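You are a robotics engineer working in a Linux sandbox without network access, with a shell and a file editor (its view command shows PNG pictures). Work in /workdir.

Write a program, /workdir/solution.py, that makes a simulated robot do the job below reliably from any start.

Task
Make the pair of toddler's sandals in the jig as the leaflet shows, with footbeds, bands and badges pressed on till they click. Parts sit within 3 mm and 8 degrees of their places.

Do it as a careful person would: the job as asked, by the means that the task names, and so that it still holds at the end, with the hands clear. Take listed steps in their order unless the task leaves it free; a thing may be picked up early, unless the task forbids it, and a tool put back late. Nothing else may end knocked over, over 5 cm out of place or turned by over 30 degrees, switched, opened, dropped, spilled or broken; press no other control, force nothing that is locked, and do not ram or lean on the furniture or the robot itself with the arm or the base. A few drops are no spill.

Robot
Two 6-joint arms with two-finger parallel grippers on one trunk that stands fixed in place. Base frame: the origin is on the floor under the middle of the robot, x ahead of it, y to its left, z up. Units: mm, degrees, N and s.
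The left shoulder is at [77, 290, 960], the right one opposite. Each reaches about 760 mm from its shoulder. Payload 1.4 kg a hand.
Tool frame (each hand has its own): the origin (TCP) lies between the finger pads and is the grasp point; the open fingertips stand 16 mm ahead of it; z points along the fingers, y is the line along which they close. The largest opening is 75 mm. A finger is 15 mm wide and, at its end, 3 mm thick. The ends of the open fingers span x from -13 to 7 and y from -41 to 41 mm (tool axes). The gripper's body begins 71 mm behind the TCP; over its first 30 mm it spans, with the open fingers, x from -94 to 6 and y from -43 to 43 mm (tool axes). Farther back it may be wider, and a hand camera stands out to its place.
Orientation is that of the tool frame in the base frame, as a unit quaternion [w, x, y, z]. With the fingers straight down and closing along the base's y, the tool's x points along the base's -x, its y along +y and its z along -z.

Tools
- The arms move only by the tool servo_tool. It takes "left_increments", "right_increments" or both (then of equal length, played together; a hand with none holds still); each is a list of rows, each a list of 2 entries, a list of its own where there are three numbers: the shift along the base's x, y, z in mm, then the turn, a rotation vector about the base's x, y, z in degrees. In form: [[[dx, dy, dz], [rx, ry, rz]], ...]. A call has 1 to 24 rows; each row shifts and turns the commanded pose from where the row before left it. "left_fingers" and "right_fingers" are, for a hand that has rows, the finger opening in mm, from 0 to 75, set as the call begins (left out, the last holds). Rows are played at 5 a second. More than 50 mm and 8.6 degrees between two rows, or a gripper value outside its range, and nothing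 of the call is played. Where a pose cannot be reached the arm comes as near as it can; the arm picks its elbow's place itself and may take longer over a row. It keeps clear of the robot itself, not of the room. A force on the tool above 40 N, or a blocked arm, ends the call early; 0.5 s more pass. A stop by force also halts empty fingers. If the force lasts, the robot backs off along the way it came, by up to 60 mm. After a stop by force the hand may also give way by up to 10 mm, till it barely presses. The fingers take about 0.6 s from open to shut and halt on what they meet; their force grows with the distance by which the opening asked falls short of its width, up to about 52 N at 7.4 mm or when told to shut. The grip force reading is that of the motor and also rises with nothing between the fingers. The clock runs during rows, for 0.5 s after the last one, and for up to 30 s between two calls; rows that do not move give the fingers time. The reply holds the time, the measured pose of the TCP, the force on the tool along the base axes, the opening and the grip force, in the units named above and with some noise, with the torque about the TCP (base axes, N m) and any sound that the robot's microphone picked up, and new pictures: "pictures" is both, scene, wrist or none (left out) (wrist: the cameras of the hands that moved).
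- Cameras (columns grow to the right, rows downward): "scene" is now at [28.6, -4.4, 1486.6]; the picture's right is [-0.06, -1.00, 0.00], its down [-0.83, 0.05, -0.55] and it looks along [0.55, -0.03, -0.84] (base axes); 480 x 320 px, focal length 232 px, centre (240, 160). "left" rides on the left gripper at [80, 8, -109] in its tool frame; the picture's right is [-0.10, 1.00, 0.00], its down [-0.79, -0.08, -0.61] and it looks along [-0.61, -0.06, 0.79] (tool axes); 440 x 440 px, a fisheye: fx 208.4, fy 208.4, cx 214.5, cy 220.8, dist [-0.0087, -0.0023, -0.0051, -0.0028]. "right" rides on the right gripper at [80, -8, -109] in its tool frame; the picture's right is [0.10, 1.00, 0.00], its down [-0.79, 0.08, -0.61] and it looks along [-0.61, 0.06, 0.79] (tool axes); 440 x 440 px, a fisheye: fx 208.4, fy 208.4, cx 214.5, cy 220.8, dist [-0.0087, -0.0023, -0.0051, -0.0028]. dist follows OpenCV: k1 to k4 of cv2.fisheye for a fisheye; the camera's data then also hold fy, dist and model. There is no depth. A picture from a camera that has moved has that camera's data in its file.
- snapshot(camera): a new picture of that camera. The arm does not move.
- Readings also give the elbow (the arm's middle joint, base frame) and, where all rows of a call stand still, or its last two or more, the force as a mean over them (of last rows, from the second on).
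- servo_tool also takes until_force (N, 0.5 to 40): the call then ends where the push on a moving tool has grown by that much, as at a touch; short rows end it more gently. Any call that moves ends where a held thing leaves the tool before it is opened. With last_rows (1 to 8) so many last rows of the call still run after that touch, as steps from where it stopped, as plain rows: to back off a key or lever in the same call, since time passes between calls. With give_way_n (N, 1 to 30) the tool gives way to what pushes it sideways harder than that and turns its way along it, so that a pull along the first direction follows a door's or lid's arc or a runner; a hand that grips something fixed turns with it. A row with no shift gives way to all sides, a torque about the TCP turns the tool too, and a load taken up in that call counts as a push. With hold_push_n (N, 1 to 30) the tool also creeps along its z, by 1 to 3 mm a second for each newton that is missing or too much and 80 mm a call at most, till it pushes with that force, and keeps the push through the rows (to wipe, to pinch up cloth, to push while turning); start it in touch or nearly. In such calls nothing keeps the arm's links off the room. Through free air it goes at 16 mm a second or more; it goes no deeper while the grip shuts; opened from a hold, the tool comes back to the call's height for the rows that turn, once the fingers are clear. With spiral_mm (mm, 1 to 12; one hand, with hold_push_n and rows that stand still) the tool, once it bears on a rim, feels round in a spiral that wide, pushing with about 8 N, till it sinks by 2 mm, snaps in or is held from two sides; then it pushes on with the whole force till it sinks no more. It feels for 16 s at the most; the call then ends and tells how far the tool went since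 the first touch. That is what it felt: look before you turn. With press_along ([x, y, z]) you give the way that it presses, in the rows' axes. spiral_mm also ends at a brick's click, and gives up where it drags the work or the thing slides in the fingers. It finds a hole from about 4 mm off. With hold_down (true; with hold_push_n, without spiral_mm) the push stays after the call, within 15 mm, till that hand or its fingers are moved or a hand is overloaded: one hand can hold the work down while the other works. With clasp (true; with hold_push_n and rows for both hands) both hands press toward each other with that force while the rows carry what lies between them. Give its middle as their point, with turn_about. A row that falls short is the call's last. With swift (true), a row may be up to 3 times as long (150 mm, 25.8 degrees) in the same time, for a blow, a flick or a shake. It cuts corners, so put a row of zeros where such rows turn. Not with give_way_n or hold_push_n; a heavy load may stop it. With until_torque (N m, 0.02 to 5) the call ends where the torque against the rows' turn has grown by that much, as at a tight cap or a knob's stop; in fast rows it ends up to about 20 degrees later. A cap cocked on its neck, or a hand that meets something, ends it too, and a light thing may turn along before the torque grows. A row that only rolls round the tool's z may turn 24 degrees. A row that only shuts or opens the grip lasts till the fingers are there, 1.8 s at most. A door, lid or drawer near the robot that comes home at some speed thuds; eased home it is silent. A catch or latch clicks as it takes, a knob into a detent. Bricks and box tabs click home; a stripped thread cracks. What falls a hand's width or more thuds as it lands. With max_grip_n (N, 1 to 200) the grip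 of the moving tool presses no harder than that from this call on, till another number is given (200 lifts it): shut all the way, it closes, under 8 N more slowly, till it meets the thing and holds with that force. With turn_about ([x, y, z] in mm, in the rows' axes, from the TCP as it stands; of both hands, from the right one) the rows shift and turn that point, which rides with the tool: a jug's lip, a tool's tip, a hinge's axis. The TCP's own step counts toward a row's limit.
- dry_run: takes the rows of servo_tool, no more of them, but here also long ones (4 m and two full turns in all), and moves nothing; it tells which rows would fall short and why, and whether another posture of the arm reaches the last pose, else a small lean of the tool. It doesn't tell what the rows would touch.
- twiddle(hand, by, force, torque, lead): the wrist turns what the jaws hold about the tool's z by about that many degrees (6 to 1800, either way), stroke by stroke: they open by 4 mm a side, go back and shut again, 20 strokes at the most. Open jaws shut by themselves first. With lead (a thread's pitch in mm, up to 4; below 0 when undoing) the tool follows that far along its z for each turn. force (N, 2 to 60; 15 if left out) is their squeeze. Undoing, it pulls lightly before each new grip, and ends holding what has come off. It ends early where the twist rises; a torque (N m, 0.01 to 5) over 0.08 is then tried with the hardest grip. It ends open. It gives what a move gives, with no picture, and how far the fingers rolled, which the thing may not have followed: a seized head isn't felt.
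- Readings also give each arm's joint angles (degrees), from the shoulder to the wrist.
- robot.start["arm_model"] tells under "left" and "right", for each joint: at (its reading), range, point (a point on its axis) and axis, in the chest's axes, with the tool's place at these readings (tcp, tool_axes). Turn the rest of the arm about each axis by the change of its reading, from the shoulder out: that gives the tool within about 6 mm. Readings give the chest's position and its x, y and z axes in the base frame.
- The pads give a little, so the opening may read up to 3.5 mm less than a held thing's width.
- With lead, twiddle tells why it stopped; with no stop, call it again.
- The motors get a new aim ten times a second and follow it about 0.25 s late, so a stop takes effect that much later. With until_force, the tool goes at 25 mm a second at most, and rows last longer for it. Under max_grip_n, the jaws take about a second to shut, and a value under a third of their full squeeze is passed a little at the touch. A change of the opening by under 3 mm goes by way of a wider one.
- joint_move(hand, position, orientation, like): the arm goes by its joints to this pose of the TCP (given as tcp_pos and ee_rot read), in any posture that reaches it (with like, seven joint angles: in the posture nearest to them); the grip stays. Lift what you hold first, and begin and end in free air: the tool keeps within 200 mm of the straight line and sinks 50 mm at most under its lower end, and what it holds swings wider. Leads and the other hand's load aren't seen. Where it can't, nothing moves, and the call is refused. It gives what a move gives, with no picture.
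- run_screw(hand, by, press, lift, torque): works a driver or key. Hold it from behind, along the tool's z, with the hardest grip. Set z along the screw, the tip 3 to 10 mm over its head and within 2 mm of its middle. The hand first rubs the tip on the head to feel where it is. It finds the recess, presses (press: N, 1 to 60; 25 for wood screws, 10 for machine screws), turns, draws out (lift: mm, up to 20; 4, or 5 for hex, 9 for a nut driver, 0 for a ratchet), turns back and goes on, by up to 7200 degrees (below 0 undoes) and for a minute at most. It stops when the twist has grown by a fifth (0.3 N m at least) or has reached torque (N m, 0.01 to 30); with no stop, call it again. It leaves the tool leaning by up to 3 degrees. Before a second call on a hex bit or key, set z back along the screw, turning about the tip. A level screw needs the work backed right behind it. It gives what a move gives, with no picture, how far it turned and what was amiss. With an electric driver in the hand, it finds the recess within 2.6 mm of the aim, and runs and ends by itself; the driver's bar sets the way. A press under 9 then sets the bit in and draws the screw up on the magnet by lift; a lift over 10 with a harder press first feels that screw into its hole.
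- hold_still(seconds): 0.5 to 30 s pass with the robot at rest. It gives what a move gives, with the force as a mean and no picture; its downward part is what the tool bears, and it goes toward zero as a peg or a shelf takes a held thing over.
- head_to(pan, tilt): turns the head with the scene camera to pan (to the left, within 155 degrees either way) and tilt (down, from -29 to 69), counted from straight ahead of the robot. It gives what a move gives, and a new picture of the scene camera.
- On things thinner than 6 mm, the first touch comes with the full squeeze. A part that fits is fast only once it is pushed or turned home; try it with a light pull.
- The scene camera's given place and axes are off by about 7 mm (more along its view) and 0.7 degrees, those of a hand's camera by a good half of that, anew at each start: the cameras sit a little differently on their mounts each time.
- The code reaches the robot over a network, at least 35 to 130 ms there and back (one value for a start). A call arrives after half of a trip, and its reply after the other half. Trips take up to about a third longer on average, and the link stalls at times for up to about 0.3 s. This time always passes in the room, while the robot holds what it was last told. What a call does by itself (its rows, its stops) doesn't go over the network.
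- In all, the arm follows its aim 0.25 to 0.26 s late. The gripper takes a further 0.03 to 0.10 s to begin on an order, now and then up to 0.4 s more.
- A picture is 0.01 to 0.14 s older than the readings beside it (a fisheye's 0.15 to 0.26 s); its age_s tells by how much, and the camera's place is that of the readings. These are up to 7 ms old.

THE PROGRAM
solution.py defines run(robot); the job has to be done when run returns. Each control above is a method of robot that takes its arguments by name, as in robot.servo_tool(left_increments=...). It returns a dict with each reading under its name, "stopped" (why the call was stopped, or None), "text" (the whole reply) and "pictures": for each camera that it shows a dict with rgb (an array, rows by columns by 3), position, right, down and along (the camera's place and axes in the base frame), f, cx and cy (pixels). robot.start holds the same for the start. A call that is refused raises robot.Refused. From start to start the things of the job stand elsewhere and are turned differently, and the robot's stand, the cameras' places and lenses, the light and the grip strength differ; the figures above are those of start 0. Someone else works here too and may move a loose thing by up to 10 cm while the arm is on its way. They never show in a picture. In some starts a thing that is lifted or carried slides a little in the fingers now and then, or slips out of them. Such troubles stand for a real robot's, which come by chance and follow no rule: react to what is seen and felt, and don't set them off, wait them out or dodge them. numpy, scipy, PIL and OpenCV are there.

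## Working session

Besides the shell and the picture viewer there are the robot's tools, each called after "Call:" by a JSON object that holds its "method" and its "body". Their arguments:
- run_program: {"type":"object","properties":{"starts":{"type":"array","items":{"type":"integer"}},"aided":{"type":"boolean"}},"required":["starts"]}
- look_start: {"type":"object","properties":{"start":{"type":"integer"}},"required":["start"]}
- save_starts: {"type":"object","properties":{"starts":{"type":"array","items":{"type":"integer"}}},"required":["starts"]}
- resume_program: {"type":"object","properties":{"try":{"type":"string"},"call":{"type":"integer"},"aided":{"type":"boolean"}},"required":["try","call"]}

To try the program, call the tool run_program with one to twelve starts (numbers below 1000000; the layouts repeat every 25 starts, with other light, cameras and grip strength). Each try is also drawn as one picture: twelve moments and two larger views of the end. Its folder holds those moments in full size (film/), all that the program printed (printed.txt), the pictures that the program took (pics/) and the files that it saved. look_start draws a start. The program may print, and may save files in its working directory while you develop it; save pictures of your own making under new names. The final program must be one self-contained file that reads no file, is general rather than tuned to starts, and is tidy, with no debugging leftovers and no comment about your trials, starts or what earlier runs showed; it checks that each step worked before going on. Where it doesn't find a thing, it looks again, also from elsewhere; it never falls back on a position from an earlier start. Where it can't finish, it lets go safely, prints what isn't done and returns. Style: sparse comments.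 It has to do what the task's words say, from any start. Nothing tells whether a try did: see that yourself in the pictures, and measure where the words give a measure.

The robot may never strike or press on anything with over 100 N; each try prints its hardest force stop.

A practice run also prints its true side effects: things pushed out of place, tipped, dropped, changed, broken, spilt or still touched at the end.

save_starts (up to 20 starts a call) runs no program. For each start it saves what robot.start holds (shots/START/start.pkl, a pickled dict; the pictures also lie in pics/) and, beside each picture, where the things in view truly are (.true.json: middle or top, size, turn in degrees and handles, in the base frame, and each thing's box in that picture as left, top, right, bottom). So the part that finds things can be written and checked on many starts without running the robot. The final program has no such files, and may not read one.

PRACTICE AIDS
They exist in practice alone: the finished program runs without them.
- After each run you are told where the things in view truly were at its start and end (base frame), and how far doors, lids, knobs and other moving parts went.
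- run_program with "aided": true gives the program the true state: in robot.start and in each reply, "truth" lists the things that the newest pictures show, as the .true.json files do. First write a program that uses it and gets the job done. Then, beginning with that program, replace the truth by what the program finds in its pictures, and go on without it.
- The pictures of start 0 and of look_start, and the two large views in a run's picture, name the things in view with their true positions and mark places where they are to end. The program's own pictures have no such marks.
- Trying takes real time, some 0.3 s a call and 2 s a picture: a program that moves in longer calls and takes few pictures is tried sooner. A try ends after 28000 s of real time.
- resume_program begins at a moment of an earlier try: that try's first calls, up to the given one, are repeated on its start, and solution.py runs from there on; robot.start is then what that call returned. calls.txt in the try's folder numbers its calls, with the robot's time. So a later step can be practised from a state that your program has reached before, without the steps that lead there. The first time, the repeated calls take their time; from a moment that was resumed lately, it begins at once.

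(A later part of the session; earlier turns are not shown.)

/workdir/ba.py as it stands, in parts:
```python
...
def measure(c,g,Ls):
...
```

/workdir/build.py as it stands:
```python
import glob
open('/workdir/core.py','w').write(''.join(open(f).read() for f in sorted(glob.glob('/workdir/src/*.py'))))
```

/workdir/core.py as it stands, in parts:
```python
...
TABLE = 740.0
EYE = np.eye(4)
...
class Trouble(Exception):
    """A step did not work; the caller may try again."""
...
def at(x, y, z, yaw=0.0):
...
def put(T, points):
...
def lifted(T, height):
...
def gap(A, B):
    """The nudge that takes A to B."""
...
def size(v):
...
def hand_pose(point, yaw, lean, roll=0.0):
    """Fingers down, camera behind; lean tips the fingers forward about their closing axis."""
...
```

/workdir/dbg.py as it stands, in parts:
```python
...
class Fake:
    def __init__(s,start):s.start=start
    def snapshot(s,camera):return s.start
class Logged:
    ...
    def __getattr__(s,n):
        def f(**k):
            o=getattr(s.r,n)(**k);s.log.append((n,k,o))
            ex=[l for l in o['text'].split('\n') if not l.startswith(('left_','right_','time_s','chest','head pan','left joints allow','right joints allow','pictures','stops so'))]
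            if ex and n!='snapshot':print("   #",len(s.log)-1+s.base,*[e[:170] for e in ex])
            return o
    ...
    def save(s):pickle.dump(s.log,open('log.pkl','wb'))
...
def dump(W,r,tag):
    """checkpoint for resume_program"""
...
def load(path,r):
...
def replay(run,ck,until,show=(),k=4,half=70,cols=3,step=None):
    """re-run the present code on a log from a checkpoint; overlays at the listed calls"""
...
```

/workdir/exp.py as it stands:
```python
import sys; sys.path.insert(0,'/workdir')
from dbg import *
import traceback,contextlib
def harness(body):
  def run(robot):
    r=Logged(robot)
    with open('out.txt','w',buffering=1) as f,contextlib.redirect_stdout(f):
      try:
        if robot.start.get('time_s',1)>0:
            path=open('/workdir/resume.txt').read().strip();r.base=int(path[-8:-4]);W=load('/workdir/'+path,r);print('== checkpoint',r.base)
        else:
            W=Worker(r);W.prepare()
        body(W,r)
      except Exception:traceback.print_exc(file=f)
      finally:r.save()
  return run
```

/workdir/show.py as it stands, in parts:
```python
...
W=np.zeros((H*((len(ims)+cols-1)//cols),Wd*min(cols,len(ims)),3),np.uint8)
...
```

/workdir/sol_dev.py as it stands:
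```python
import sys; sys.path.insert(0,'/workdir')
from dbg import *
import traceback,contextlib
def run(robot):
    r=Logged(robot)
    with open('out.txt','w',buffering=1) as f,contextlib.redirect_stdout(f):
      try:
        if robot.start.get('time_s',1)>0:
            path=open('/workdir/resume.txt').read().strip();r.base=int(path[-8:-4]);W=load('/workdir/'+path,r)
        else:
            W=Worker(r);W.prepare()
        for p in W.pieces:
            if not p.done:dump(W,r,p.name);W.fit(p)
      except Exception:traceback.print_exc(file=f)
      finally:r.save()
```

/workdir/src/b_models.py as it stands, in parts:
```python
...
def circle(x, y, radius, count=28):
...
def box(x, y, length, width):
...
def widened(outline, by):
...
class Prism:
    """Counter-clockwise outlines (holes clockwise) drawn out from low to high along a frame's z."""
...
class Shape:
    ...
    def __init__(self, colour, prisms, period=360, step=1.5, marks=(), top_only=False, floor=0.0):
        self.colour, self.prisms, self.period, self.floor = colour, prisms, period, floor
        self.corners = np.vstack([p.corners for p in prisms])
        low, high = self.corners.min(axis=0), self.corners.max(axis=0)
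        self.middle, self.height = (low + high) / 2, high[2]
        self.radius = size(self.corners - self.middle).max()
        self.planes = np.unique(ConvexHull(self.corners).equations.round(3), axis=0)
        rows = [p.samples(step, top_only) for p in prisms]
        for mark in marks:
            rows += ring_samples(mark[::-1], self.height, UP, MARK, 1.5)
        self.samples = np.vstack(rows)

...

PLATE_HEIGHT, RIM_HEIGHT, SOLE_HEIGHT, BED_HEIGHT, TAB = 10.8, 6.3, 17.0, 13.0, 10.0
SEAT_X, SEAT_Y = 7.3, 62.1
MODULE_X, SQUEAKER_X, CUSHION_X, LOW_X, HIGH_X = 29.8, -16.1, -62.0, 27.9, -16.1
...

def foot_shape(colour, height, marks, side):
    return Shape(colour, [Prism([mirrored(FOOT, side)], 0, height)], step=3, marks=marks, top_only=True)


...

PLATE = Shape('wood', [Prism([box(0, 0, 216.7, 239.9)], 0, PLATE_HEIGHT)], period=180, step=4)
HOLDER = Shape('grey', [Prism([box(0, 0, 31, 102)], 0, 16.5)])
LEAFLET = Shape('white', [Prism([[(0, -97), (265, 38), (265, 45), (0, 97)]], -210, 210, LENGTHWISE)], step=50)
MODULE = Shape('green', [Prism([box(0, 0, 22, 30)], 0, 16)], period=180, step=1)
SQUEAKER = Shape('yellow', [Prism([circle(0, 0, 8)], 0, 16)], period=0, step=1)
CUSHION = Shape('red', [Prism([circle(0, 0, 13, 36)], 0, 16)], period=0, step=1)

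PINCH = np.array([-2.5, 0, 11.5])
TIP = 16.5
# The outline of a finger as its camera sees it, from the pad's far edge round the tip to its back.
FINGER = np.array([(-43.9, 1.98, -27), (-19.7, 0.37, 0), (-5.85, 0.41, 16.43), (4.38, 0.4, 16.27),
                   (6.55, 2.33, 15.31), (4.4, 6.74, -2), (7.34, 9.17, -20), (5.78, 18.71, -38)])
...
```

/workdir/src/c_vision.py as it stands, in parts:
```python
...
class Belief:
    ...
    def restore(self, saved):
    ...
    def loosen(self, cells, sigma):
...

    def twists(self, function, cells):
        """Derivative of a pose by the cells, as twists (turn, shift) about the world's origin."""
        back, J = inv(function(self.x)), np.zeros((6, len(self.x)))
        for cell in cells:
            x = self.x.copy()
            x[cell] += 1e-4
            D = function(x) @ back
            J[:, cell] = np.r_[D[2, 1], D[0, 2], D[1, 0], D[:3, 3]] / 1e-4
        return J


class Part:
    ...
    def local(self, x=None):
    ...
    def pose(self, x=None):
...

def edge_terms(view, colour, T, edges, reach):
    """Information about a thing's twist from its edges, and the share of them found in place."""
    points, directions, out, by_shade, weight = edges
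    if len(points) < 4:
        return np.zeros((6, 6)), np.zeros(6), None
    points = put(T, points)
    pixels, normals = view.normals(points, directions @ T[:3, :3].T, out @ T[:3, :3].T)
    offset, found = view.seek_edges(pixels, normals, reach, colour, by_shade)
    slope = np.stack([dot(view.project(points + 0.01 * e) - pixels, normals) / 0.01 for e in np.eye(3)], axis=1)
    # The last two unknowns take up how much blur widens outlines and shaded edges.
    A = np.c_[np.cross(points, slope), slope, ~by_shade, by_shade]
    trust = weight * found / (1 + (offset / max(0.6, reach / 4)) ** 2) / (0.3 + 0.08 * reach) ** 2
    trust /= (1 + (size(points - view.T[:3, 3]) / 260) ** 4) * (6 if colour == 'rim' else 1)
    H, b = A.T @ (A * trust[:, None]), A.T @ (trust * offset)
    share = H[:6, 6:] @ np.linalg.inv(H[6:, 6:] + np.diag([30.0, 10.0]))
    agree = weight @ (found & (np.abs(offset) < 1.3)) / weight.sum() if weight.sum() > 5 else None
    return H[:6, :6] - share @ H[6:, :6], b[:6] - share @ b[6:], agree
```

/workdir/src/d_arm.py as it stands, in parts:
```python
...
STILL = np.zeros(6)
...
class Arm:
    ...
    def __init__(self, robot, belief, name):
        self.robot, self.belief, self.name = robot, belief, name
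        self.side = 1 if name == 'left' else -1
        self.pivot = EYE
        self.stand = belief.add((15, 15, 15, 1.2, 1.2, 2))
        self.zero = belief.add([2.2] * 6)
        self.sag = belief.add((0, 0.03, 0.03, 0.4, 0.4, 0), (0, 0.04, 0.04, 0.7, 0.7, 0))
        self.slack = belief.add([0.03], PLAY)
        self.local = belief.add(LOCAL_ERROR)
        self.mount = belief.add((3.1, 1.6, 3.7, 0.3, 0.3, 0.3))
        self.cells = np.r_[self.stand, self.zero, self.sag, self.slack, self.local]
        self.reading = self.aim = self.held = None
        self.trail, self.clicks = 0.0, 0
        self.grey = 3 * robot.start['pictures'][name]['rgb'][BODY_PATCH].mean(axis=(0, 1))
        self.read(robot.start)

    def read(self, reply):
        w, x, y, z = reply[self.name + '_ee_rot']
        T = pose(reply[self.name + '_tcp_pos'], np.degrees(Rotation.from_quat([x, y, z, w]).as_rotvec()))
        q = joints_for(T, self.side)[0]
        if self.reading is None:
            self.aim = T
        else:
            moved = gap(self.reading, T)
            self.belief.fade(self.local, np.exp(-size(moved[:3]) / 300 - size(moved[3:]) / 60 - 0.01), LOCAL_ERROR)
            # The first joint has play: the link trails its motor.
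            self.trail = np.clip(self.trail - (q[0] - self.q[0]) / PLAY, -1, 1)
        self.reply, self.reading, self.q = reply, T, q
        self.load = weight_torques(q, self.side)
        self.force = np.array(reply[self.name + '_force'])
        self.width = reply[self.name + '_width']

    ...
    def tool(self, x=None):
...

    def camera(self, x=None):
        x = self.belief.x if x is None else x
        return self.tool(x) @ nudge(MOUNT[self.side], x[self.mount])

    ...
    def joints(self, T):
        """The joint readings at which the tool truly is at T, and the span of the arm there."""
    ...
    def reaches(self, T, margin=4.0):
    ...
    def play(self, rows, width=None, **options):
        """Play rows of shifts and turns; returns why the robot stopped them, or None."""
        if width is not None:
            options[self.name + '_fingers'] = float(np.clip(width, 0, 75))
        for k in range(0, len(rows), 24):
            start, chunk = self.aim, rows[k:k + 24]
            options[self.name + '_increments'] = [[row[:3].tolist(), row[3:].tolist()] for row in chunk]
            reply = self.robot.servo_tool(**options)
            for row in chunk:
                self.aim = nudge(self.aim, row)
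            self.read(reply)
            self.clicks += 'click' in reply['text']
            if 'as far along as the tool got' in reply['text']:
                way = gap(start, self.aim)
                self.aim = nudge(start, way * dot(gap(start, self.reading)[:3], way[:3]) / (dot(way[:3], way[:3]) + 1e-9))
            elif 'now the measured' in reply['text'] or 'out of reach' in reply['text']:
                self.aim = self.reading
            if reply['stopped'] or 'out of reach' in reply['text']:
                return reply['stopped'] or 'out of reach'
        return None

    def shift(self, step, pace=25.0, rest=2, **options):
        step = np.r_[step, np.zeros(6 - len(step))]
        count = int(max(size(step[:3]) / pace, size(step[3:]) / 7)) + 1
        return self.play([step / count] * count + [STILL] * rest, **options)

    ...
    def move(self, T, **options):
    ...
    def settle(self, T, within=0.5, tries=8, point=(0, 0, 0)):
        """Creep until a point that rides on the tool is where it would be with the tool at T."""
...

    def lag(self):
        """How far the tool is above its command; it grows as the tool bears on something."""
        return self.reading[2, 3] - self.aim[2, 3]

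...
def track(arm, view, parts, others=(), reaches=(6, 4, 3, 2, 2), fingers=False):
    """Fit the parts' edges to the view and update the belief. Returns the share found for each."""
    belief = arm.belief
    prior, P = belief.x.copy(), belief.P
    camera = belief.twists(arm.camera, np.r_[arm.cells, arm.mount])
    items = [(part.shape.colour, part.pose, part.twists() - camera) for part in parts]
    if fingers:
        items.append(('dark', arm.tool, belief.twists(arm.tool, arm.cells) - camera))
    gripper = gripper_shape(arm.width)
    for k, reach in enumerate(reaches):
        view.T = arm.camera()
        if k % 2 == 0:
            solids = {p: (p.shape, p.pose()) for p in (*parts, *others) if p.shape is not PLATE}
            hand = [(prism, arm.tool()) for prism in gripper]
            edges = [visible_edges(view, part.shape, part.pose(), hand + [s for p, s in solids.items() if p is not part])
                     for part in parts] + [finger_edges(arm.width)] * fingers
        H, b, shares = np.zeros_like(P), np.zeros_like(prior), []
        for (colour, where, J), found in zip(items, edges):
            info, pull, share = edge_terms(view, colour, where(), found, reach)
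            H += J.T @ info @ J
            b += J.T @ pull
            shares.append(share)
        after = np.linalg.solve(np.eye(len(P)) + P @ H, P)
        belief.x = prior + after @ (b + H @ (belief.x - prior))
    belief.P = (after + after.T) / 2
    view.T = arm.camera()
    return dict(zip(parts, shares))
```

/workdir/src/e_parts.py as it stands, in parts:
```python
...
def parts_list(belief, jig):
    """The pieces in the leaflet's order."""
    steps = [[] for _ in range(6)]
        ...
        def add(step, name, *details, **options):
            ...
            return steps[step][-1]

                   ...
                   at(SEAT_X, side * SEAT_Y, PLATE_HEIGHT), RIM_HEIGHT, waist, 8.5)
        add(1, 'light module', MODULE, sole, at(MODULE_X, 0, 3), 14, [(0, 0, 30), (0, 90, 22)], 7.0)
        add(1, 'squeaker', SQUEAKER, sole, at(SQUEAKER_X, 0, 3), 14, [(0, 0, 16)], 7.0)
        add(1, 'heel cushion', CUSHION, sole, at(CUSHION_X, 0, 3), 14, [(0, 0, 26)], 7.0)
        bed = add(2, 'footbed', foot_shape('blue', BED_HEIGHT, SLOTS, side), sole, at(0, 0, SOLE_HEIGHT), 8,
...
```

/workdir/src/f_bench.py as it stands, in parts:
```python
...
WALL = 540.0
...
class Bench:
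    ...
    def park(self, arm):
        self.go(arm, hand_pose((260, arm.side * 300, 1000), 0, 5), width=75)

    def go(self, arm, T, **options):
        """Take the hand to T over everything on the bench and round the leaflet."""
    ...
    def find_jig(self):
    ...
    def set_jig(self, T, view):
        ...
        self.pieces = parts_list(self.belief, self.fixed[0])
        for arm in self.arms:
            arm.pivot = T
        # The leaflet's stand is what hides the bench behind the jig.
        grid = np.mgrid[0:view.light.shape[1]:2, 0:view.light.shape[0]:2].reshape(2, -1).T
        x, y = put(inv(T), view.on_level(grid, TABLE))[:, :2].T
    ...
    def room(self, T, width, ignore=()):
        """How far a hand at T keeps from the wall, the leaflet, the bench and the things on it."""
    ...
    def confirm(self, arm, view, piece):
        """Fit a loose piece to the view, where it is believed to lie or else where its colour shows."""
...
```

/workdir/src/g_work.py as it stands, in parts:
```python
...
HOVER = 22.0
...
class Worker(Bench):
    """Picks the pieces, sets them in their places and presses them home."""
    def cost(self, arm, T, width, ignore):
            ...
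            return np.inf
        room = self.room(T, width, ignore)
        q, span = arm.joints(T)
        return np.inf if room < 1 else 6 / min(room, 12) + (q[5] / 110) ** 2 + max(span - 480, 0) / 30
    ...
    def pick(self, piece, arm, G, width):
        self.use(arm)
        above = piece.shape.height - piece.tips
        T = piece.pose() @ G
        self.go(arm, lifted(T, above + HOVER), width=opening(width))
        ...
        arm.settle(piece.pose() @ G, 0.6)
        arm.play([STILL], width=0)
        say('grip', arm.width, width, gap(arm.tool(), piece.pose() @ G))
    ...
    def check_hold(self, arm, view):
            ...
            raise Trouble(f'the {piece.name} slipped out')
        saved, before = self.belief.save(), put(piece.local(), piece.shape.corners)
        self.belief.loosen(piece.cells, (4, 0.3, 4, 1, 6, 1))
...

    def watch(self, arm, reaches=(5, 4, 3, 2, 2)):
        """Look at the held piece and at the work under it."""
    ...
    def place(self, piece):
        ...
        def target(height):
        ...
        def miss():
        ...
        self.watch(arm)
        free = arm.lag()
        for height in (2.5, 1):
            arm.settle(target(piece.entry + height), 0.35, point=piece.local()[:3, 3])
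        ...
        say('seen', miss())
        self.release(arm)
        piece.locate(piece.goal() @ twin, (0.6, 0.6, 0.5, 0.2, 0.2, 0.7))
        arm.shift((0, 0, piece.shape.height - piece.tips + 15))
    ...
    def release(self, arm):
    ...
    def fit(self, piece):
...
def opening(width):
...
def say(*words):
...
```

```bash
cd /workdir; d=$(ls -d runs/* | tail -1); echo $d; cat $d/out.txt | cut -c1-260 | head -150
```

```text
runs/014_start4
== checkpoint 137
(0, 0, -10) 241.3 [-0.19  0.54 -0.31  0.03 -0.2  -0.41] [-0.64  1.24  3.25]
      242.1 [-0.19  0.57 -0.37  0.06 -0.21 -0.42] [-0.74  1.24  3.25]
      242.9 [-0.19  0.57 -0.38  0.08 -0.21 -0.42] [-0.74  1.24  3.15]
      243.7 [-0.19  0.61 -0.5   0.15 -0.2  -0.42] [-0.84  1.14  3.05]
      244.5 [-0.19  0.61 -0.5   0.15 -0.2  -0.42] [-0.84  1.14  3.05]
(1, 0, 0) 245.2 [-0.15  0.53 -0.7   0.43 -0.21 -0.49] [-0.64  0.94  1.45]
      246.0 [-0.16  0.49 -0.56  0.33 -0.21 -0.5 ] [-0.54  1.04  1.75]
      246.8 [-0.16  0.49 -0.57  0.35 -0.21 -0.5 ] [-0.54  1.04  1.65]
      247.6 [-0.16  0.49 -0.57  0.35 -0.21 -0.5 ] [-0.54  1.04  1.65]
      248.4 [-0.16  0.49 -0.57  0.35 -0.21 -0.5 ] [-0.54  1.04  1.65]
(-1, 0, 0) 249.2 [-0.14  0.42 -0.94  0.53 -0.2  -0.37] [-1.44  0.14 -0.55]
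      250.0 [-0.14  0.42 -0.94  0.53 -0.2  -0.37] [-1.44  0.14 -0.55]
      250.8 [-0.14  0.42 -0.94  0.53 -0.2  -0.37] [-1.44  0.14 -0.55]
      251.6 [-0.14  0.42 -0.94  0.53 -0.2  -0.37] [-1.44  0.14 -0.55]
      252.4 [-0.14  0.42 -0.94  0.53 -0.2  -0.37] [-1.44  0.14 -0.55]
(0, 0, -1.5) 253.2 [-0.06  0.44 -0.87  0.49 -0.08 -0.3 ] [-1.04 -0.06 -0.05]
      254.0 [-0.06  0.46 -0.87  0.48 -0.09 -0.41] [-1.04 -0.06  0.05]
      254.8 [-0.06  0.46 -0.87  0.48 -0.09 -0.41] [-1.04 -0.06  0.05]
      255.6 [-0.06  0.46 -0.87  0.48 -0.09 -0.41] [-1.04 -0.06  0.05]
      256.4 [-0.06  0.46 -0.87  0.48 -0.09 -0.41] [-1.04 -0.06  0.05]
(0, 0, -1.5) 257.1 [-0.13  0.36 -0.44  0.25 -0.14 -0.37] [-0.64  0.84  1.15]
      257.9 [-0.13  0.38 -0.5   0.28 -0.14 -0.36] [-0.64  0.74  1.05]
      258.7 [-0.13  0.37 -0.51  0.3  -0.14 -0.36] [-0.64  0.74  0.95]
      259.5 [-0.13  0.4  -0.56  0.33 -0.14 -0.37] [-0.74  0.74  0.95]
      260.3 [-0.13  0.4  -0.56  0.33 -0.14 -0.37] [-0.74  0.74  0.95]
(0, 1, 0) 261.1 [-0.14  0.51 -0.75  0.65 -0.13 -0.26] [-0.14  1.24  1.15]
      261.9 [-0.14  0.49 -0.69  0.63 -0.13 -0.25] [-0.04  1.24  1.15]
      262.7 [-0.14  0.49 -0.69  0.63 -0.13 -0.25] [-0.04  1.24  1.15]
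      263.5 [-0.14  0.49 -0.69  0.63 -0.13 -0.25] [-0.04  1.24  1.15]
      264.3 [-0.15  0.46 -0.65  0.61 -0.13 -0.26] [-0.04  1.34  1.15]
(2, 0, 0) 265.1 [-0.15  0.49 -0.73  0.92 -0.14 -0.38] [0.76 2.04 1.05]
      265.9 [-0.15  0.46 -0.66  0.87 -0.14 -0.37] [0.86 2.04 1.15]
      266.6 [-0.16  0.44 -0.62  0.85 -0.14 -0.38] [0.86 2.14 1.15]
      267.4 [-0.14  0.43 -0.6   0.84 -0.13 -0.36] [0.96 2.04 1.15]
      268.2 [-0.15  0.41 -0.56  0.82 -0.14 -0.37] [0.96 2.14 1.15]
(-2, 0, -1) 269.0 [-0.1  -0.01 -0.51  0.43 -0.13 -0.23] [-0.94  0.24 -2.35]
      269.8 [-0.11  0.02 -0.55  0.44 -0.13 -0.24] [-1.04  0.24 -2.25]
      270.6 [-0.11  0.02 -0.55  0.44 -0.13 -0.24] [-1.04  0.24 -2.25]
      271.4 [-0.11  0.02 -0.55  0.44 -0.13 -0.24] [-1.04  0.24 -2.25]
      272.3 [-0.11  0.03 -0.54  0.43 -0.13 -0.24] [-1.04  0.24 -2.15]
(0, 0, 5) 273.1 [-0.04  0.02 -0.63  0.67 -0.07 -0.28] [-0.24  0.24 -2.55]
      273.9 [-0.08  0.15 -0.68  0.8  -0.18 -0.3 ] [ 0.26  0.64 -1.65]
      274.7 [-0.09  0.14 -0.63  0.76 -0.18 -0.31] [ 0.26  0.74 -1.55]
      275.5 [-0.09  0.14 -0.63  0.76 -0.18 -0.31] [ 0.26  0.74 -1.55]
      276.3 [-0.08  0.11 -0.56  0.72 -0.18 -0.31] [ 0.36  0.74 -1.45]
table free [-0.3 -0.8  2.5] 0.634307564093433
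   # 189 stopped in row 12 (right hand): the force on the tool changed by as much as was asked; the commanded pose now lies on the row's line, as far along as the tool got
table stopped in row 12 (right hand): the force on the tool changed by as much as was asked; the commanded pose now lies on the row's line, as far along as the tool got [365.15 -51.84 739.33] [354.7 -47.8 757.1] [-0.4  1.1  0.4] -2.717115421546623e-11
     [364.94 -51.67 738.93] [-2.7 -2.   1.8] 1.5999999999728516
     [364.9  -51.83 738.84] [ 0.  -0.7  6.4] 3.499999999972829
plate free [-0.4  0.3  1.6] 1.2793666018832255
   # 198 stopped in row 9 (right hand): the force on the tool changed by as much as was asked; the commanded pose now lies on the row's line, as far along as the tool got
plate stopped in row 9 (right hand): the force on the tool changed by as much as was asked; the commanded pose now lies on the row's line, as far along as the tool got [414.97 -59.46 751.51] [404.8 -57.9 769.5] [2.2 2.3 0.4] -1.9667822925839573e-11
     [414.97 -59.68 750.72] [-3.3 -2.   1.5] 1.1999999999803777
     [414.77 -59.53 750.33] [-3.3 -1.6  4.1] 2.7999999999802867
   # 202 right hand out of reach, approached as far as the arm can: row 18 (row 18: joint 4 at its end (1 is at the shoulder); short by 15.0 mm and 1.0 degrees)
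Traceback (most recent call last):
  File "/workdir/exp.py", line 13, in run
    body(W,r)
    ~~~~^^^^^
  File "solution.py", line 13, in run
    W.go(a,lifted(T,14));track(a,a.snapshot(),W.fixed+W.pieces[:2],W.known());a.settle(lifted(T,9),1)
    ~~~~^^^^^^^^^^^^^^^^
  File "/workdir/core.py", line 923, in go
    arm.travel(T, max(tops + [TABLE + 65]) + 25 + hang, lambda P: self.inside(put(P, points)) > 15, **options)
    ~~~~~~~~~~^^^^^^^^^^^^^^^^^^^^^^^^^^^^^^^^^^^^^^^^^^^^^^^^^^^^^^^^^^^^^^^^^^^^^^^^^^^^^^^^^^^^^^^^^^^^^^^^
  File "/workdir/core.py", line 796, in travel
    raise Trouble(f'the {self.name} arm was stopped on its way: {stopped}')
core.Trouble: the right arm was stopped on its way: out of reach
```

```bash
cd /workdir
python3 - <<'E'
def sub(p,*pairs):
    p='/workdir/src/'+p;s=open(p).read()
    for a,b in zip(pairs[::2],pairs[1::2]):
        assert a in s,(p,a);s=s.replace(a,b)
    open(p,'w').write(s)
open('/workdir/ed.py','w').write('''def sub(p,*pairs):
    p='/workdir/src/'+p;s=open(p).read()
    for a,b in zip(pairs[::2],pairs[1::2]):
        assert a in s,(p,a);s=s.replace(a,b)
    open(p,'w').write(s)
def between(p,a,b,new):
    p='/workdir/src/'+p;s=open(p).read();i=s.index(a);j=s.index(b,i) if b else len(s)
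    open(p,'w').write(s[:i]+new+s[j:])
''')
from ed import between
sub('b_models.py','= 10.8, 6.3, 17.0, 13.0, 10.0','= 12.0, 5.7, 17.0, 14.0, 10.0',
"216.7, 239.9)], 0, PLATE_HEIGHT)","216.7, 239.9)], 0.6, PLATE_HEIGHT - 0.6)",
"[Prism([box(0, 0, 22, 30)], 0, 16)]","[Prism([box(0, 0, 21.6, 29.6)], 0.3, 15.7)]",
"[Prism([circle(0, 0, 8)], 0, 16)]","rounded(circle(0, 0, 7.75), 16, 1.2)",
"[Prism([circle(0, 0, 13, 36)], 0, 16)]","rounded(circle(0, 0, 12.7, 36), 16, 1.6)",
"def foot_shape(",'''def rounded(outline, height, bevel):
    return [Prism([outline], bevel, height - bevel), Prism([widened(outline, -bevel)], 0, height)]


def foot_shape(''',
"        self.planes =","        self.small = self.radius < 30\n        self.planes =",
"TIP = 16.5\n","TIP = 16.5\nTIP_CORNERS = np.array([(-6, 0, 16.5), (4.5, 0, 16.5), (6.8, 0, 15.4)])\n")
sub('c_vision.py',"def edge_terms(view, colour, T, edges, reach):","def edge_terms(view, colour, blur, T, edges, reach):",
"np.diag([30.0, 10.0])","np.diag([1 / blur ** 2, 10.0])",
"    def twists(self, function, cells):",'''    def measure(self, function, sigma):
        """Take in that the function of the unknowns is zero."""
        value = function(self.x)
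        slope = np.array([function(self.x + 1e-4 * e) - value for e in np.eye(len(self.x))]) / 1e-4
        gain = self.P @ slope / (slope @ self.P @ slope + sigma ** 2)
        self.x, self.P = self.x - gain * value, self.P - np.outer(gain, slope @ self.P)

    def twists(self, function, cells):''')
sub('d_arm.py',"items = [(part.shape.colour, part.pose,","items = [(part.shape.colour, 1.5 if part.shape.small else 0.25, part.pose,",
"('dark', arm.tool,","('dark', 0.2, arm.tool,","for (colour, where, J), found","for (colour, blur, where, J), found","edge_terms(view, colour, where()","edge_terms(view, colour, blur, where()",
"self.reading = self.aim = self.held = None","self.reading = self.held = None",
'''        if self.reading is None:
            self.aim = T
        else:
''','''        if self.reading is not None:
''',"self.aim","self.reading")
between('d_arm.py',"        for k in range(0, len(rows), 24):","    def shift(",'''        for k in range(0, len(rows), 24):
            options[self.name + '_increments'] = [[row[:3].tolist(), row[3:].tolist()] for row in rows[k:k + 24]]
            reply = self.robot.servo_tool(**options)
            self.read(reply)
            self.clicks += 'click' in reply['text']
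            if reply['stopped'] or 'out of reach' in reply['text']:
                return reply['stopped'] or 'out of reach'
        return None

''')
between('d_arm.py',"    def lag(","    def snapshot(",'''    def feel_down(self, depth, force=4):
        """Sink slowly by at most that depth; returns whether the tool met something."""
        return bool(self.shift((0, 0, -depth), pace=1.2, rest=0, until_force=force))

''')
sub('f_bench.py',"hand_pose((260, arm.side * 300, 1000), 0, 5)","arm.rest",
"        for arm in self.arms:\n            arm.pivot = T\n","        for arm in self.arms:\n            arm.pivot = T\n        self.arms[0].rest = hand_pose((240, min(T[1, 3] + WALL - 130, 480), 1020), 10, 0)\n")
sub('d_arm.py',"        self.pivot = EYE\n","        self.pivot = EYE\n        self.rest = hand_pose((250, 290, 1020), 0, 0) if self.side > 0 else hand_pose((220, -500, 1020), -45, 0)\n")
sub('e_parts.py',"at(MODULE_X, 0, 3), 14, [(0, 0, 30), (0, 90, 22)], 7.0","at(MODULE_X, 0, 9), 8, [(0, 0, 30), (0, 90, 22)], 8.0",
"at(SQUEAKER_X, 0, 3), 14, [(0, 0, 16)], 7.0","at(SQUEAKER_X, 0, 9), 8, [(0, 0, 16)], 8.0",
"at(CUSHION_X, 0, 3), 14, [(0, 0, 26)], 7.0","at(CUSHION_X, 0, 9), 8, [(0, 0, 26)], 8.0")
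sub('g_work.py',"        room = self.room(T, width, ignore)\n","        if size(T[:2, 3] - self.arms[arm.side > 0].rest[:2, 3]) < 270:\n            return np.inf\n        room = self.room(T, width, ignore)\n")
between('g_work.py',"        above = piece.shape.height - piece.tips\n","        arm.play([STILL], width=0)",'''        above, T = piece.shape.height - piece.tips, piece.pose() @ G

        def look():
            self.confirm(arm, arm.snapshot(), piece)
            moved = gap(T, piece.pose() @ G)
            if size(moved[:3]) > 15 or size(moved[3:]) > 12:
                raise Trouble(f'the {piece.name} has been moved')

        def sink(height):
            if arm.move(lifted(piece.pose() @ G, height), until_force=12):
                raise Trouble(f'the fingers met something beside the {piece.name}')

        self.go(arm, lifted(T, above + HOVER), width=opening(width))
        look()
        sink(above + 5)
        if piece.shape.small:
            # A picture tells little about how far off a small thing is, so the fingertips feel for the bench.
            floor = TABLE + (HOLDER.height if piece.shape.floor else 0)
            if arm.feel_down(arm.tips() - floor + 10):
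                say('touch', arm.tips() - floor, arm.force, arm.q)
                if abs(arm.tips() - floor) > 7:
                    raise Trouble(f'the fingers met something beside the {piece.name}')
                self.belief.measure(lambda x: arm.tips(x) - floor, 0.35)
            look()
        else:
            look()
            arm.settle(lifted(piece.pose() @ G, above + 4), 1.0)
            sink(0)
        arm.settle(piece.pose() @ G, 0.6)
''')
sub('d_arm.py',"    def camera(",'''    def tips(self, x=None):
        """The height of the fingertips."""
        return put(self.tool(x), TIP_CORNERS)[:, 2].min()

    def camera(''')
between('g_work.py',"        saved, before = self.belief.save(), put(","    def watch(",'''        saved = self.belief.save()
        self.belief.loosen(piece.cells, (2, 0.3, 2, 0.5, 2, 0.5))
        loose = track(arm, view, [piece], reaches=(6, 5, 3, 2, 2))[piece] or 0
        after, step = self.belief.save(), self.belief.x[piece.cells].copy()
        self.belief.restore(saved)
        tight = track(arm, view, [piece], reaches=(3, 2, 2))[piece] or 0
        say('hold', piece.name, arm.width, 'loose', loose, step, 'tight', tight, self.belief.x[piece.cells])
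        if loose > tight + 0.25:
            self.belief.restore(after)

''')
between('g_work.py',"        free = arm.lag()\n        for height","        self.release(arm)",'''        arm.settle(target(piece.entry + 2), 0.45, point=piece.local()[:3, 3])
        say('near', miss(), arm.force)
        met = arm.feel_down(miss()[2] + 6)
        say('down', met, miss(), arm.force, arm.clicks)
        if piece.clicks or miss()[2] > piece.entry - 3:
            self.watch(arm)
            say('seen', miss())
            arm.play([STILL], hold_push_n=20 if piece.clicks else 6, spiral_mm=3, press_along=[0, 0, -1])
            say('spiral', miss(), arm.force, arm.clicks)
            for _ in range(6):
                if arm.force[2] < 5:
                    break
                arm.shift((0, 0, (arm.force[2] - 2) / 2))
                say('ease', miss(), arm.force)
        self.watch(arm)
        say('seen', miss())
''')
sub('g_work.py',"(0.6, 0.6, 0.5, 0.2, 0.2, 0.7)","(0.6, 0.6, 1.0, 0.2, 0.2, 0.7)")
E
sed -i 's/ex=\[l for/ex=[l for/; s/e\[:170\]/e[:400]/' dbg.py
python3 build.py && cat > solution.py <<'E'
import sys; sys.path.insert(0,'/workdir')
from exp import *
@harness
def run(W,r):
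    for p in W.pieces:
        if not p.done:dump(W,r,p.name);W.fit(p)
E
cp solution.py sol_dev.py; python3 -c "
from dbg import *
S=pickle.load(open('shots/4/start.pkl','rb'));W=Worker(Fake(S));W.find_jig();print([a.reaches(a.rest) for a in W.arms],[a.joints(a.rest) for a in W.arms])
print(W.arms[0].reaches(hand_pose((240,310,1020),10,0)))"
```

```text
[False, False] [(array([-37.38,   2.27,  92.73,  84.59,  90.01, -27.38]), np.float64(397.9155372497198)), (array([-50.41,   6.39,  88.23,  84.94,  90.  ,  -5.41]), np.float64(410.51361005215233))]
False
```

```bash
cd /workdir && sed -i 's/1020), 0, 0) if/1020), 0, -8) if/; s/1020), -45, 0)/1020), -45, -8)/' src/d_arm.py && sed -i 's/1020), 10, 0)/1020), 10, -8)/' src/f_bench.py && python3 build.py && python3 -c "
from dbg import *
S=pickle.load(open('shots/4/start.pkl','rb'));W=Worker(Fake(S));print(W.arms[0].reaches(W.arms[0].rest));W.find_jig();print([a.reaches(a.rest) for a in W.arms],[a.joints(a.rest) for a in W.arms])
print(W.arms[0].reaches(hand_pose((240,310,1020),10,-8)))"
```

```text
False
[False, False] [(array([-35.4 ,   8.55,  87.67,  90.71,  93.45, -25.18]), np.float64(412.03839747294217)), (array([-50.03,  13.53,  81.66,  92.47,  90.71,  -4.98]), np.float64(427.7874450440058))]
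False
```

Call:
{"method": "run_program", "body": {"starts": [4], "aided": true}}

```text
start 4: the program ran to its end; ended at 3 s after 1 calls; force stops 0; side effects: none; picture: runs/015_start4/film.png
truly, at the start (base frame, mm): left sandal sole middle [496.0, 248.0, 752.0], turned -89.0 degrees; heel cushion middle [488.0, 502.0, 748.0], turned 16.0 degrees; squeaker middle [438.0, 518.0, 748.0], turned -66.0 degrees; light module middle [604.0, 354.0, 748.0], turned 117.0 degrees; right sandal sole middle [421.0, -128.0, 752.0], turned -95.0 degrees; heel cushion middle [585.0, -405.0, 748.0], turned -98.0 degrees; squeaker middle [624.0, -341.0, 748.0], turned -93.0 degrees; light module middle [339.0, -208.0, 748.0], turned 179.0 degrees; left sandal footbed middle [484.0, 373.0, 747.0], turned -92.0 degrees; orange low sandal band middle [338.0, 287.0, 763.0], turned 158.0 degrees; teal high sandal band middle [305.0, 419.0, 769.0], turned -136.0 degrees; yellow star badge middle [315.0, 19.0, 759.0], turned -90.0 degrees; right sandal footbed middle [508.0, -241.0, 747.0], turned -93.0 degrees; teal low sandal band middle [329.0, -349.0, 763.0], turned 6.0 degrees; orange high sandal band middle [509.0, -409.0, 769.0], turned -47.0 degrees; purple flower badge middle [315.0, 80.0, 759.0], turned -90.0 degrees
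truly, at the end (base frame, mm): left sandal sole middle [496.0, 248.0, 752.0], turned -89.0 degrees; heel cushion middle [488.0, 502.0, 748.0], turned 16.0 degrees; squeaker middle [438.0, 518.0, 748.0], turned -66.0 degrees; light module middle [604.0, 354.0, 748.0], turned 117.0 degrees; right sandal sole middle [421.0, -128.0, 752.0], turned -95.0 degrees; heel cushion middle [585.0, -405.0, 748.0], turned -98.0 degrees; squeaker middle [624.0, -341.0, 748.0], turned -93.0 degrees; light module middle [339.0, -208.0, 748.0], turned 179.0 degrees; left sandal footbed middle [484.0, 373.0, 747.0], turned -92.0 degrees; orange low sandal band middle [338.0, 287.0, 763.0], turned 158.0 degrees; teal high sandal band middle [305.0, 419.0, 769.0], turned -136.0 degrees; yellow star badge middle [315.0, 19.0, 759.0], turned -90.0 degrees; right sandal footbed middle [508.0, -241.0, 747.0], turned -93.0 degrees; teal low sandal band middle [329.0, -349.0, 763.0], turned 6.0 degrees; orange high sandal band middle [509.0, -409.0, 769.0], turned -47.0 degrees; purple flower badge middle [315.0, 80.0, 759.0], turned -90.0 degrees
```

```bash
cd /workdir; d=$(ls -d runs/* | tail -1); echo $d; cat $d/out.txt | grep -v "^watch\|^hold\|^confirm\|changed by as much" | cut -c1-260 | head -230
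```

```text
runs/015_start4
   # 1 left hand out of reach, approached as far as the arm can: row 11 (row 11: joint 4 at its end (1 is at the shoulder); short by 2.0 mm and 4.0 degrees)
Traceback (most recent call last):
  File "/workdir/exp.py", line 12, in run
    W=Worker(r);W.prepare()
                ~~~~~~~~~^^
  File "/workdir/core.py", line 1264, in prepare
    self.park(arm)
    ~~~~~~~~~^^^^^
  File "/workdir/core.py", line 923, in park
    self.go(arm, arm.rest, width=75)
    ~~~~~~~^^^^^^^^^^^^^^^^^^^^^^^^^
  File "/workdir/core.py", line 931, in go
    arm.travel(T, max(tops + [TABLE + 65]) + 25 + hang, lambda P: self.inside(put(P, points)) > 15, **options)
    ~~~~~~~~~~^^^^^^^^^^^^^^^^^^^^^^^^^^^^^^^^^^^^^^^^^^^^^^^^^^^^^^^^^^^^^^^^^^^^^^^^^^^^^^^^^^^^^^^^^^^^^^^^
  File "/workdir/core.py", line 804, in travel
    raise Trouble(f'the {self.name} arm was stopped on its way: {stopped}')
core.Trouble: the left arm was stopped on its way: out of reach
```

```bash
cd /workdir && sed -i 's/(250, 290, 1020), 0, -8) if/(270, 290, 1020), 0, 8) if/; s/(220, -500, 1020), -45, -8)/(230, -510, 1020), -45, 8)/' src/d_arm.py && sed -i 's/(240, min(T\[1, 3\] + WALL - 130, 480), 1020), 10, -8)/(270, min(T[1, 3] + WALL - 130, 480), 1020), 10, 8)/' src/f_bench.py && python3 build.py && python3 -c "
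from dbg import *
S=pickle.load(open('shots/4/start.pkl','rb'));W=Worker(Fake(S));print(W.arms[0].reaches(W.arms[0].rest));W.find_jig();print([a.reaches(a.rest) for a in W.arms],[a.joints(a.rest) for a in W.arms])
print(W.arms[0].reaches(hand_pose((270,310,1020),10,8)))"
```

```text
True
[True, True] [(array([-35.9 ,   1.03,  93.1 ,  78.11,  86.5 , -25.68]), np.float64(396.82172866742553)), (array([-50.59,   2.21,  91.9 ,  77.35,  89.22,  -5.53]), np.float64(400.25695545954875))]
True
```

Call:
{"method": "run_program", "body": {"starts": [4], "aided": true}}

```text
start 4: the program ran to its end; ended at 231 s after 115 calls; force stops 0; side effects: none; picture: runs/016_start4/film.png
truly, at the start (base frame, mm): left sandal sole middle [496.0, 248.0, 752.0], turned -89.0 degrees; heel cushion middle [488.0, 502.0, 748.0], turned 16.0 degrees; squeaker middle [438.0, 518.0, 748.0], turned -66.0 degrees; light module middle [604.0, 354.0, 748.0], turned 117.0 degrees; right sandal sole middle [421.0, -128.0, 752.0], turned -95.0 degrees; heel cushion middle [585.0, -405.0, 748.0], turned -98.0 degrees; squeaker middle [624.0, -341.0, 748.0], turned -93.0 degrees; light module middle [339.0, -208.0, 748.0], turned 179.0 degrees; left sandal footbed middle [484.0, 373.0, 747.0], turned -92.0 degrees; orange low sandal band middle [338.0, 287.0, 763.0], turned 158.0 degrees; teal high sandal band middle [305.0, 419.0, 769.0], turned -136.0 degrees; yellow star badge middle [315.0, 19.0, 759.0], turned -90.0 degrees; right sandal footbed middle [508.0, -241.0, 747.0], turned -93.0 degrees; teal low sandal band middle [329.0, -349.0, 763.0], turned 6.0 degrees; orange high sandal band middle [509.0, -409.0, 769.0], turned -47.0 degrees; purple flower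 badge middle [315.0, 80.0, 759.0], turned -90.0 degrees
truly, at the end (base frame, mm): left sandal sole middle [492.0, 112.0, 764.0], turned -90.0 degrees; heel cushion middle [488.0, 502.0, 748.0], turned 16.0 degrees; light module middle [604.0, 354.0, 748.0], turned 117.0 degrees; right sandal sole middle [492.0, -12.0, 764.0], turned -90.0 degrees; heel cushion middle [585.0, -405.0, 748.0], turned -98.0 degrees; squeaker middle [624.0, -341.0, 748.0], turned -93.0 degrees; light module middle [339.0, -208.0, 748.0], turned 179.0 degrees; left sandal footbed middle [484.0, 373.0, 747.0], turned -92.0 degrees; orange low sandal band middle [338.0, 287.0, 763.0], turned 158.0 degrees; teal high sandal band middle [305.0, 419.0, 769.0], turned -136.0 degrees; right sandal footbed middle [508.0, -241.0, 747.0], turned -93.0 degrees; teal low sandal band middle [329.0, -349.0, 763.0], turned 6.0 degrees; orange high sandal band middle [509.0, -409.0, 769.0], turned -47.0 degrees; sealer handle middle [330.0, -500.0, 751.0], turned -90.0 degrees; timer module middle [327.0, -600.0, 757.0], turned -90.0 degrees; leaflet middle [753.0, 25.0, 873.0], turned -85.0 degrees
```

```bash
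cd /workdir; d=$(ls -d runs/* | tail -1); echo $d; cat $d/out.txt | grep -v "^watch\|^hold\|^confirm\|changed by as much" | cut -c1-260 | head -230
```

```text
runs/016_start4
== checkpoint 52 left sole
plan left sole left [ 7.   40.29 99.67 25.39 91.34  5.25]
grip 64.8 64.5 [-0.62 -0.25  0.62 -0.34  0.23 -0.01]
near [ 0.54 -0.41  8.46 -0.08  0.02  0.03] [ 0.5 -0.8 -1.6]
down True [ 0.03 -0.27  1.35 -0.2  -0.09  0.02] [ 1.3 -0.7 -0.3] 0
seen [ 0.26  0.45  1.5  -0.08 -0.16  0.34]
placed left sole 1.0 [-0.46 -0.04  0.63  0.01  0.06  0.22]
== checkpoint 83 right sole
plan right sole right [ 26.86  37.26 106.41  25.95  96.01  33.03]
grip 64.5 64.5 [-0.87 -0.7   0.37 -0.17 -0.    0.07]
near [ 0.12 -0.03  7.75 -0.09  0.   -0.06] [-2.3 -1.5  0.9]
down True [-0.75 -0.43  2.07 -0.32  0.35  0.03] [-0.2 -1.1 -0.1] 0
seen [-0.38 -0.67  1.29 -0.37  0.42  0.08]
placed right sole 0.98 [-0.35 -0.2   0.32 -0.01  0.18 -0.47]
== checkpoint 109 left light module
plan left light module left [-5.36 61.25 60.73 36.31 96.65 16.93]
touch 17.18 [-2.  -0.5 -1.2] [-5.05 59.99 60.61 37.94 96.66 17.82]
Traceback (most recent call last):
  File "/workdir/exp.py", line 13, in run
    body(W,r)
    ~~~~^^^^^
  File "solution.py", line 6, in run
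    if not p.done:dump(W,r,p.name);W.fit(p)
                                   ~~~~~^^^
  File "/workdir/core.py", line 1275, in fit
    self.pick(piece, *plan)
    ~~~~~~~~~^^^^^^^^^^^^^^
  File "/workdir/core.py", line 1173, in pick
    raise Trouble(f'the fingers met something beside the {piece.name}')
core.Trouble: the fingers met something beside the left light module
```

```bash
cd /workdir && python3 - <<'E'
from ed import *
between('d_arm.py',"    def feel_down(","    def snapshot(",'''    def feel_down(self, depth):
        """Sink slowly by at most that depth; returns whether the tool met something.

        The joints' friction can stop a move as well, so only a second stop at one height counts.
        """
        bottom, last = self.reading[2, 3] - depth, np.inf
        for force in (4, 6, 6, 7, 8, 9):
            if not self.shift((0, 0, bottom - self.reading[2, 3]), pace=1.2, rest=0, until_force=force):
                return False
            say('   felt', self.reading[2, 3], self.force)
            if last - self.reading[2, 3] < 1.2:
                break
            last = self.reading[2, 3]
        return True

''')
sub('g_work.py',"arm.tips() - floor + 10","arm.tips() - floor + 12","miss()[2] + 6","miss()[2] + 8")
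E
python3 build.py; echo runs/016_start4/ck_0109.pkl > resume.txt
```

```text
(no output)
```

Call:
{"method": "resume_program", "body": {"try": "016_start4", "call": 109}}

```text
start 4: the program ran to its end; ended at 377 s after 110 calls; force stops 0; side effects: none; picture: runs/017_start4/film.png
truly, at the start (base frame, mm): left sandal sole middle [496.0, 248.0, 752.0], turned -89.0 degrees; heel cushion middle [488.0, 502.0, 748.0], turned 16.0 degrees; squeaker middle [438.0, 518.0, 748.0], turned -66.0 degrees; light module middle [604.0, 354.0, 748.0], turned 117.0 degrees; right sandal sole middle [421.0, -128.0, 752.0], turned -95.0 degrees; heel cushion middle [585.0, -405.0, 748.0], turned -98.0 degrees; squeaker middle [624.0, -341.0, 748.0], turned -93.0 degrees; light module middle [339.0, -208.0, 748.0], turned 179.0 degrees; left sandal footbed middle [484.0, 373.0, 747.0], turned -92.0 degrees; orange low sandal band middle [338.0, 287.0, 763.0], turned 158.0 degrees; teal high sandal band middle [305.0, 419.0, 769.0], turned -136.0 degrees; yellow star badge middle [315.0, 19.0, 759.0], turned -90.0 degrees; right sandal footbed middle [508.0, -241.0, 747.0], turned -93.0 degrees; teal low sandal band middle [329.0, -349.0, 763.0], turned 6.0 degrees; orange high sandal band middle [509.0, -409.0, 769.0], turned -47.0 degrees; purple flower badge middle [315.0, 80.0, 759.0], turned -90.0 degrees
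truly, at the end (base frame, mm): left sandal sole middle [492.0, 111.0, 764.0], turned -90.0 degrees; light module middle [529.0, 111.0, 771.0], turned 90.0 degrees; right sandal sole middle [492.0, -12.0, 764.0], turned -90.0 degrees; heel cushion middle [585.0, -405.0, 748.0], turned -98.0 degrees; squeaker middle [624.0, -341.0, 748.0], turned -93.0 degrees; light module middle [339.0, -208.0, 748.0], turned 179.0 degrees; left sandal footbed middle [484.0, 373.0, 747.0], turned -92.0 degrees; orange low sandal band middle [338.0, 287.0, 763.0], turned 158.0 degrees; teal high sandal band middle [305.0, 419.0, 769.0], turned -136.0 degrees; right sandal footbed middle [508.0, -241.0, 747.0], turned -93.0 degrees; teal low sandal band middle [329.0, -349.0, 763.0], turned 6.0 degrees; orange high sandal band middle [509.0, -409.0, 769.0], turned -47.0 degrees; sealer handle middle [330.0, -500.0, 751.0], turned -90.0 degrees; timer module middle [327.0, -600.0, 757.0], turned -90.0 degrees; clamp strip middle [490.0, -477.0, 753.0], turned 0.0 degrees; clamp strip middle [490.0, -525.0, 753.0], turned 0.0 degrees
```

```bash
cd /workdir; d=$(ls -d runs/* | tail -1); echo $d; cat $d/out.txt | grep -v "^watch\|^hold\|^confirm\|changed by as much" | cut -c1-360 | head -230
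```

```text
runs/017_start4
== checkpoint 109
== checkpoint 109 left light module
plan left light module left [-5.36 61.25 60.73 36.31 96.65 16.93]
   felt 782.7 [-0.9  0.  -0.2]
   felt 774.6 [1.5 0.7 0.5]
   felt 762.0 [ 0.  -0.7 -0.9]
   felt 761.1 [ 4.7 -0.7  2.7]
touch -1.6 [ 4.7 -0.7  2.7] [-5.1  61.49 62.2  34.43 97.07 17.92]
grip 28.6 30 [ 0.71  0.27  0.41 -0.   -0.4  -0.02]
near [ 0.18  0.63  9.77  0.15 -0.05  0.19] [-4.3  0.5  0.4]
   felt 795.4 [ 1.6 -1.4 -0.8]
   felt 792.2 [-0.2  0.8  0.7]
   felt 792.0 [-1.6  0.9  1.2]
down True [ 0.41  0.88  1.72  0.13 -0.05  0.28] [-1.6  0.9  1.2] 0
seen [ 2.76  0.8   4.59  0.04 -0.01  0.46]
placed left light module 0.6 [ 0.37 -0.59  1.36  0.02 -0.   -0.48]
== checkpoint 147 left squeaker
plan left squeaker left [-31.13  45.37  90.9   30.93  83.49 -33.19]
   felt 776.3 [-1.6 -1.2  0.5]
   felt 758.6 [-0.8  0.2  1.7]
   felt 758.6 [-0.5  0.6  3.1]
touch 0.19 [-0.5  0.6  3.1] [-30.86  46.46  90.75  30.35  83.41 -33.26]
grip 14.6 16 [ 1.72  0.92  2.26  0.06 -0.13 -0.  ]
near [-1.4   0.27  8.63  0.06  0.12 -0.06] [ 2.1 -1.2  0.7]
   felt 790.0 [-0.5  0.8  1.8]
   felt 789.8 [ 1.5 -0.9  2.8]
down True [-0.56  0.35  3.54  0.02 -0.12  0.03] [ 1.5 -0.9  2.8] 0
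seen [-0.35  0.7   3.26  0.07 -0.03  0.02]
placed left squeaker 0.9 [ 0.3  -0.5   1.14  0.02  0.   -0.01]
== checkpoint 184 left heel cushion
plan left heel cushion left [-26.26  52.02  78.21  35.46  87.37 -13.65]
   felt 776.5 [ 1.9  0.9 -0.5]
   felt 759.3 [0.6 0.3 0.6]
   felt 758.9 [2.1 0.5 2.6]
touch -0.03 [2.1 0.5 2.6] [-25.91  52.91  78.37  34.53  87.34 -13.55]
grip 24.3 26 [-1.06 -0.32 -1.66 -0.14  0.21 -0.14]
near [-0.05  0.12  9.54 -0.07  0.13 -0.05] [-0.5  0.8  0.7]
   felt 791.6 [ 2.3 -2.   2.4]
   felt 791.4 [-2.3  0.2  1.3]
down True [ 0.76  0.21  1.27 -0.05 -0.22 -0.05] [-2.3  0.2  1.3] 0
seen [ 0.96  0.04  1.26 -0.23 -0.31 -0.06]
placed left heel cushion 0.97 [ 0.87  0.05  1.52  0.    0.01 -0.01]
== checkpoint 214 right light module
plan right light module left [ 59.86  66.27  51.75  34.38  75.55 -30.66]
   felt 777.0 [ 1.3 -2.4 -0.4]
   felt 777.3 [ 0.9 -2.2 -0.1]
touch 10.29 [ 0.9 -2.2 -0.1] [ 59.98  66.43  50.41  35.83  75.56 -30.86]
Traceback (most recent call last):
  File "/workdir/exp.py", line 13, in run
    body(W,r)
    ~~~~^^^^^
  File "solution.py", line 6, in run
    if not p.done:dump(W,r,p.name);W.fit(p)
                                   ~~~~~^^^
  File "/workdir/core.py", line 1286, in fit
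    self.pick(piece, *plan)
    ~~~~~~~~~^^^^^^^^^^^^^^
  File "/workdir/core.py", line 1184, in pick
    raise Trouble(f'the fingers met something beside the {piece.name}')
core.Trouble: the fingers met something beside the right light module
```

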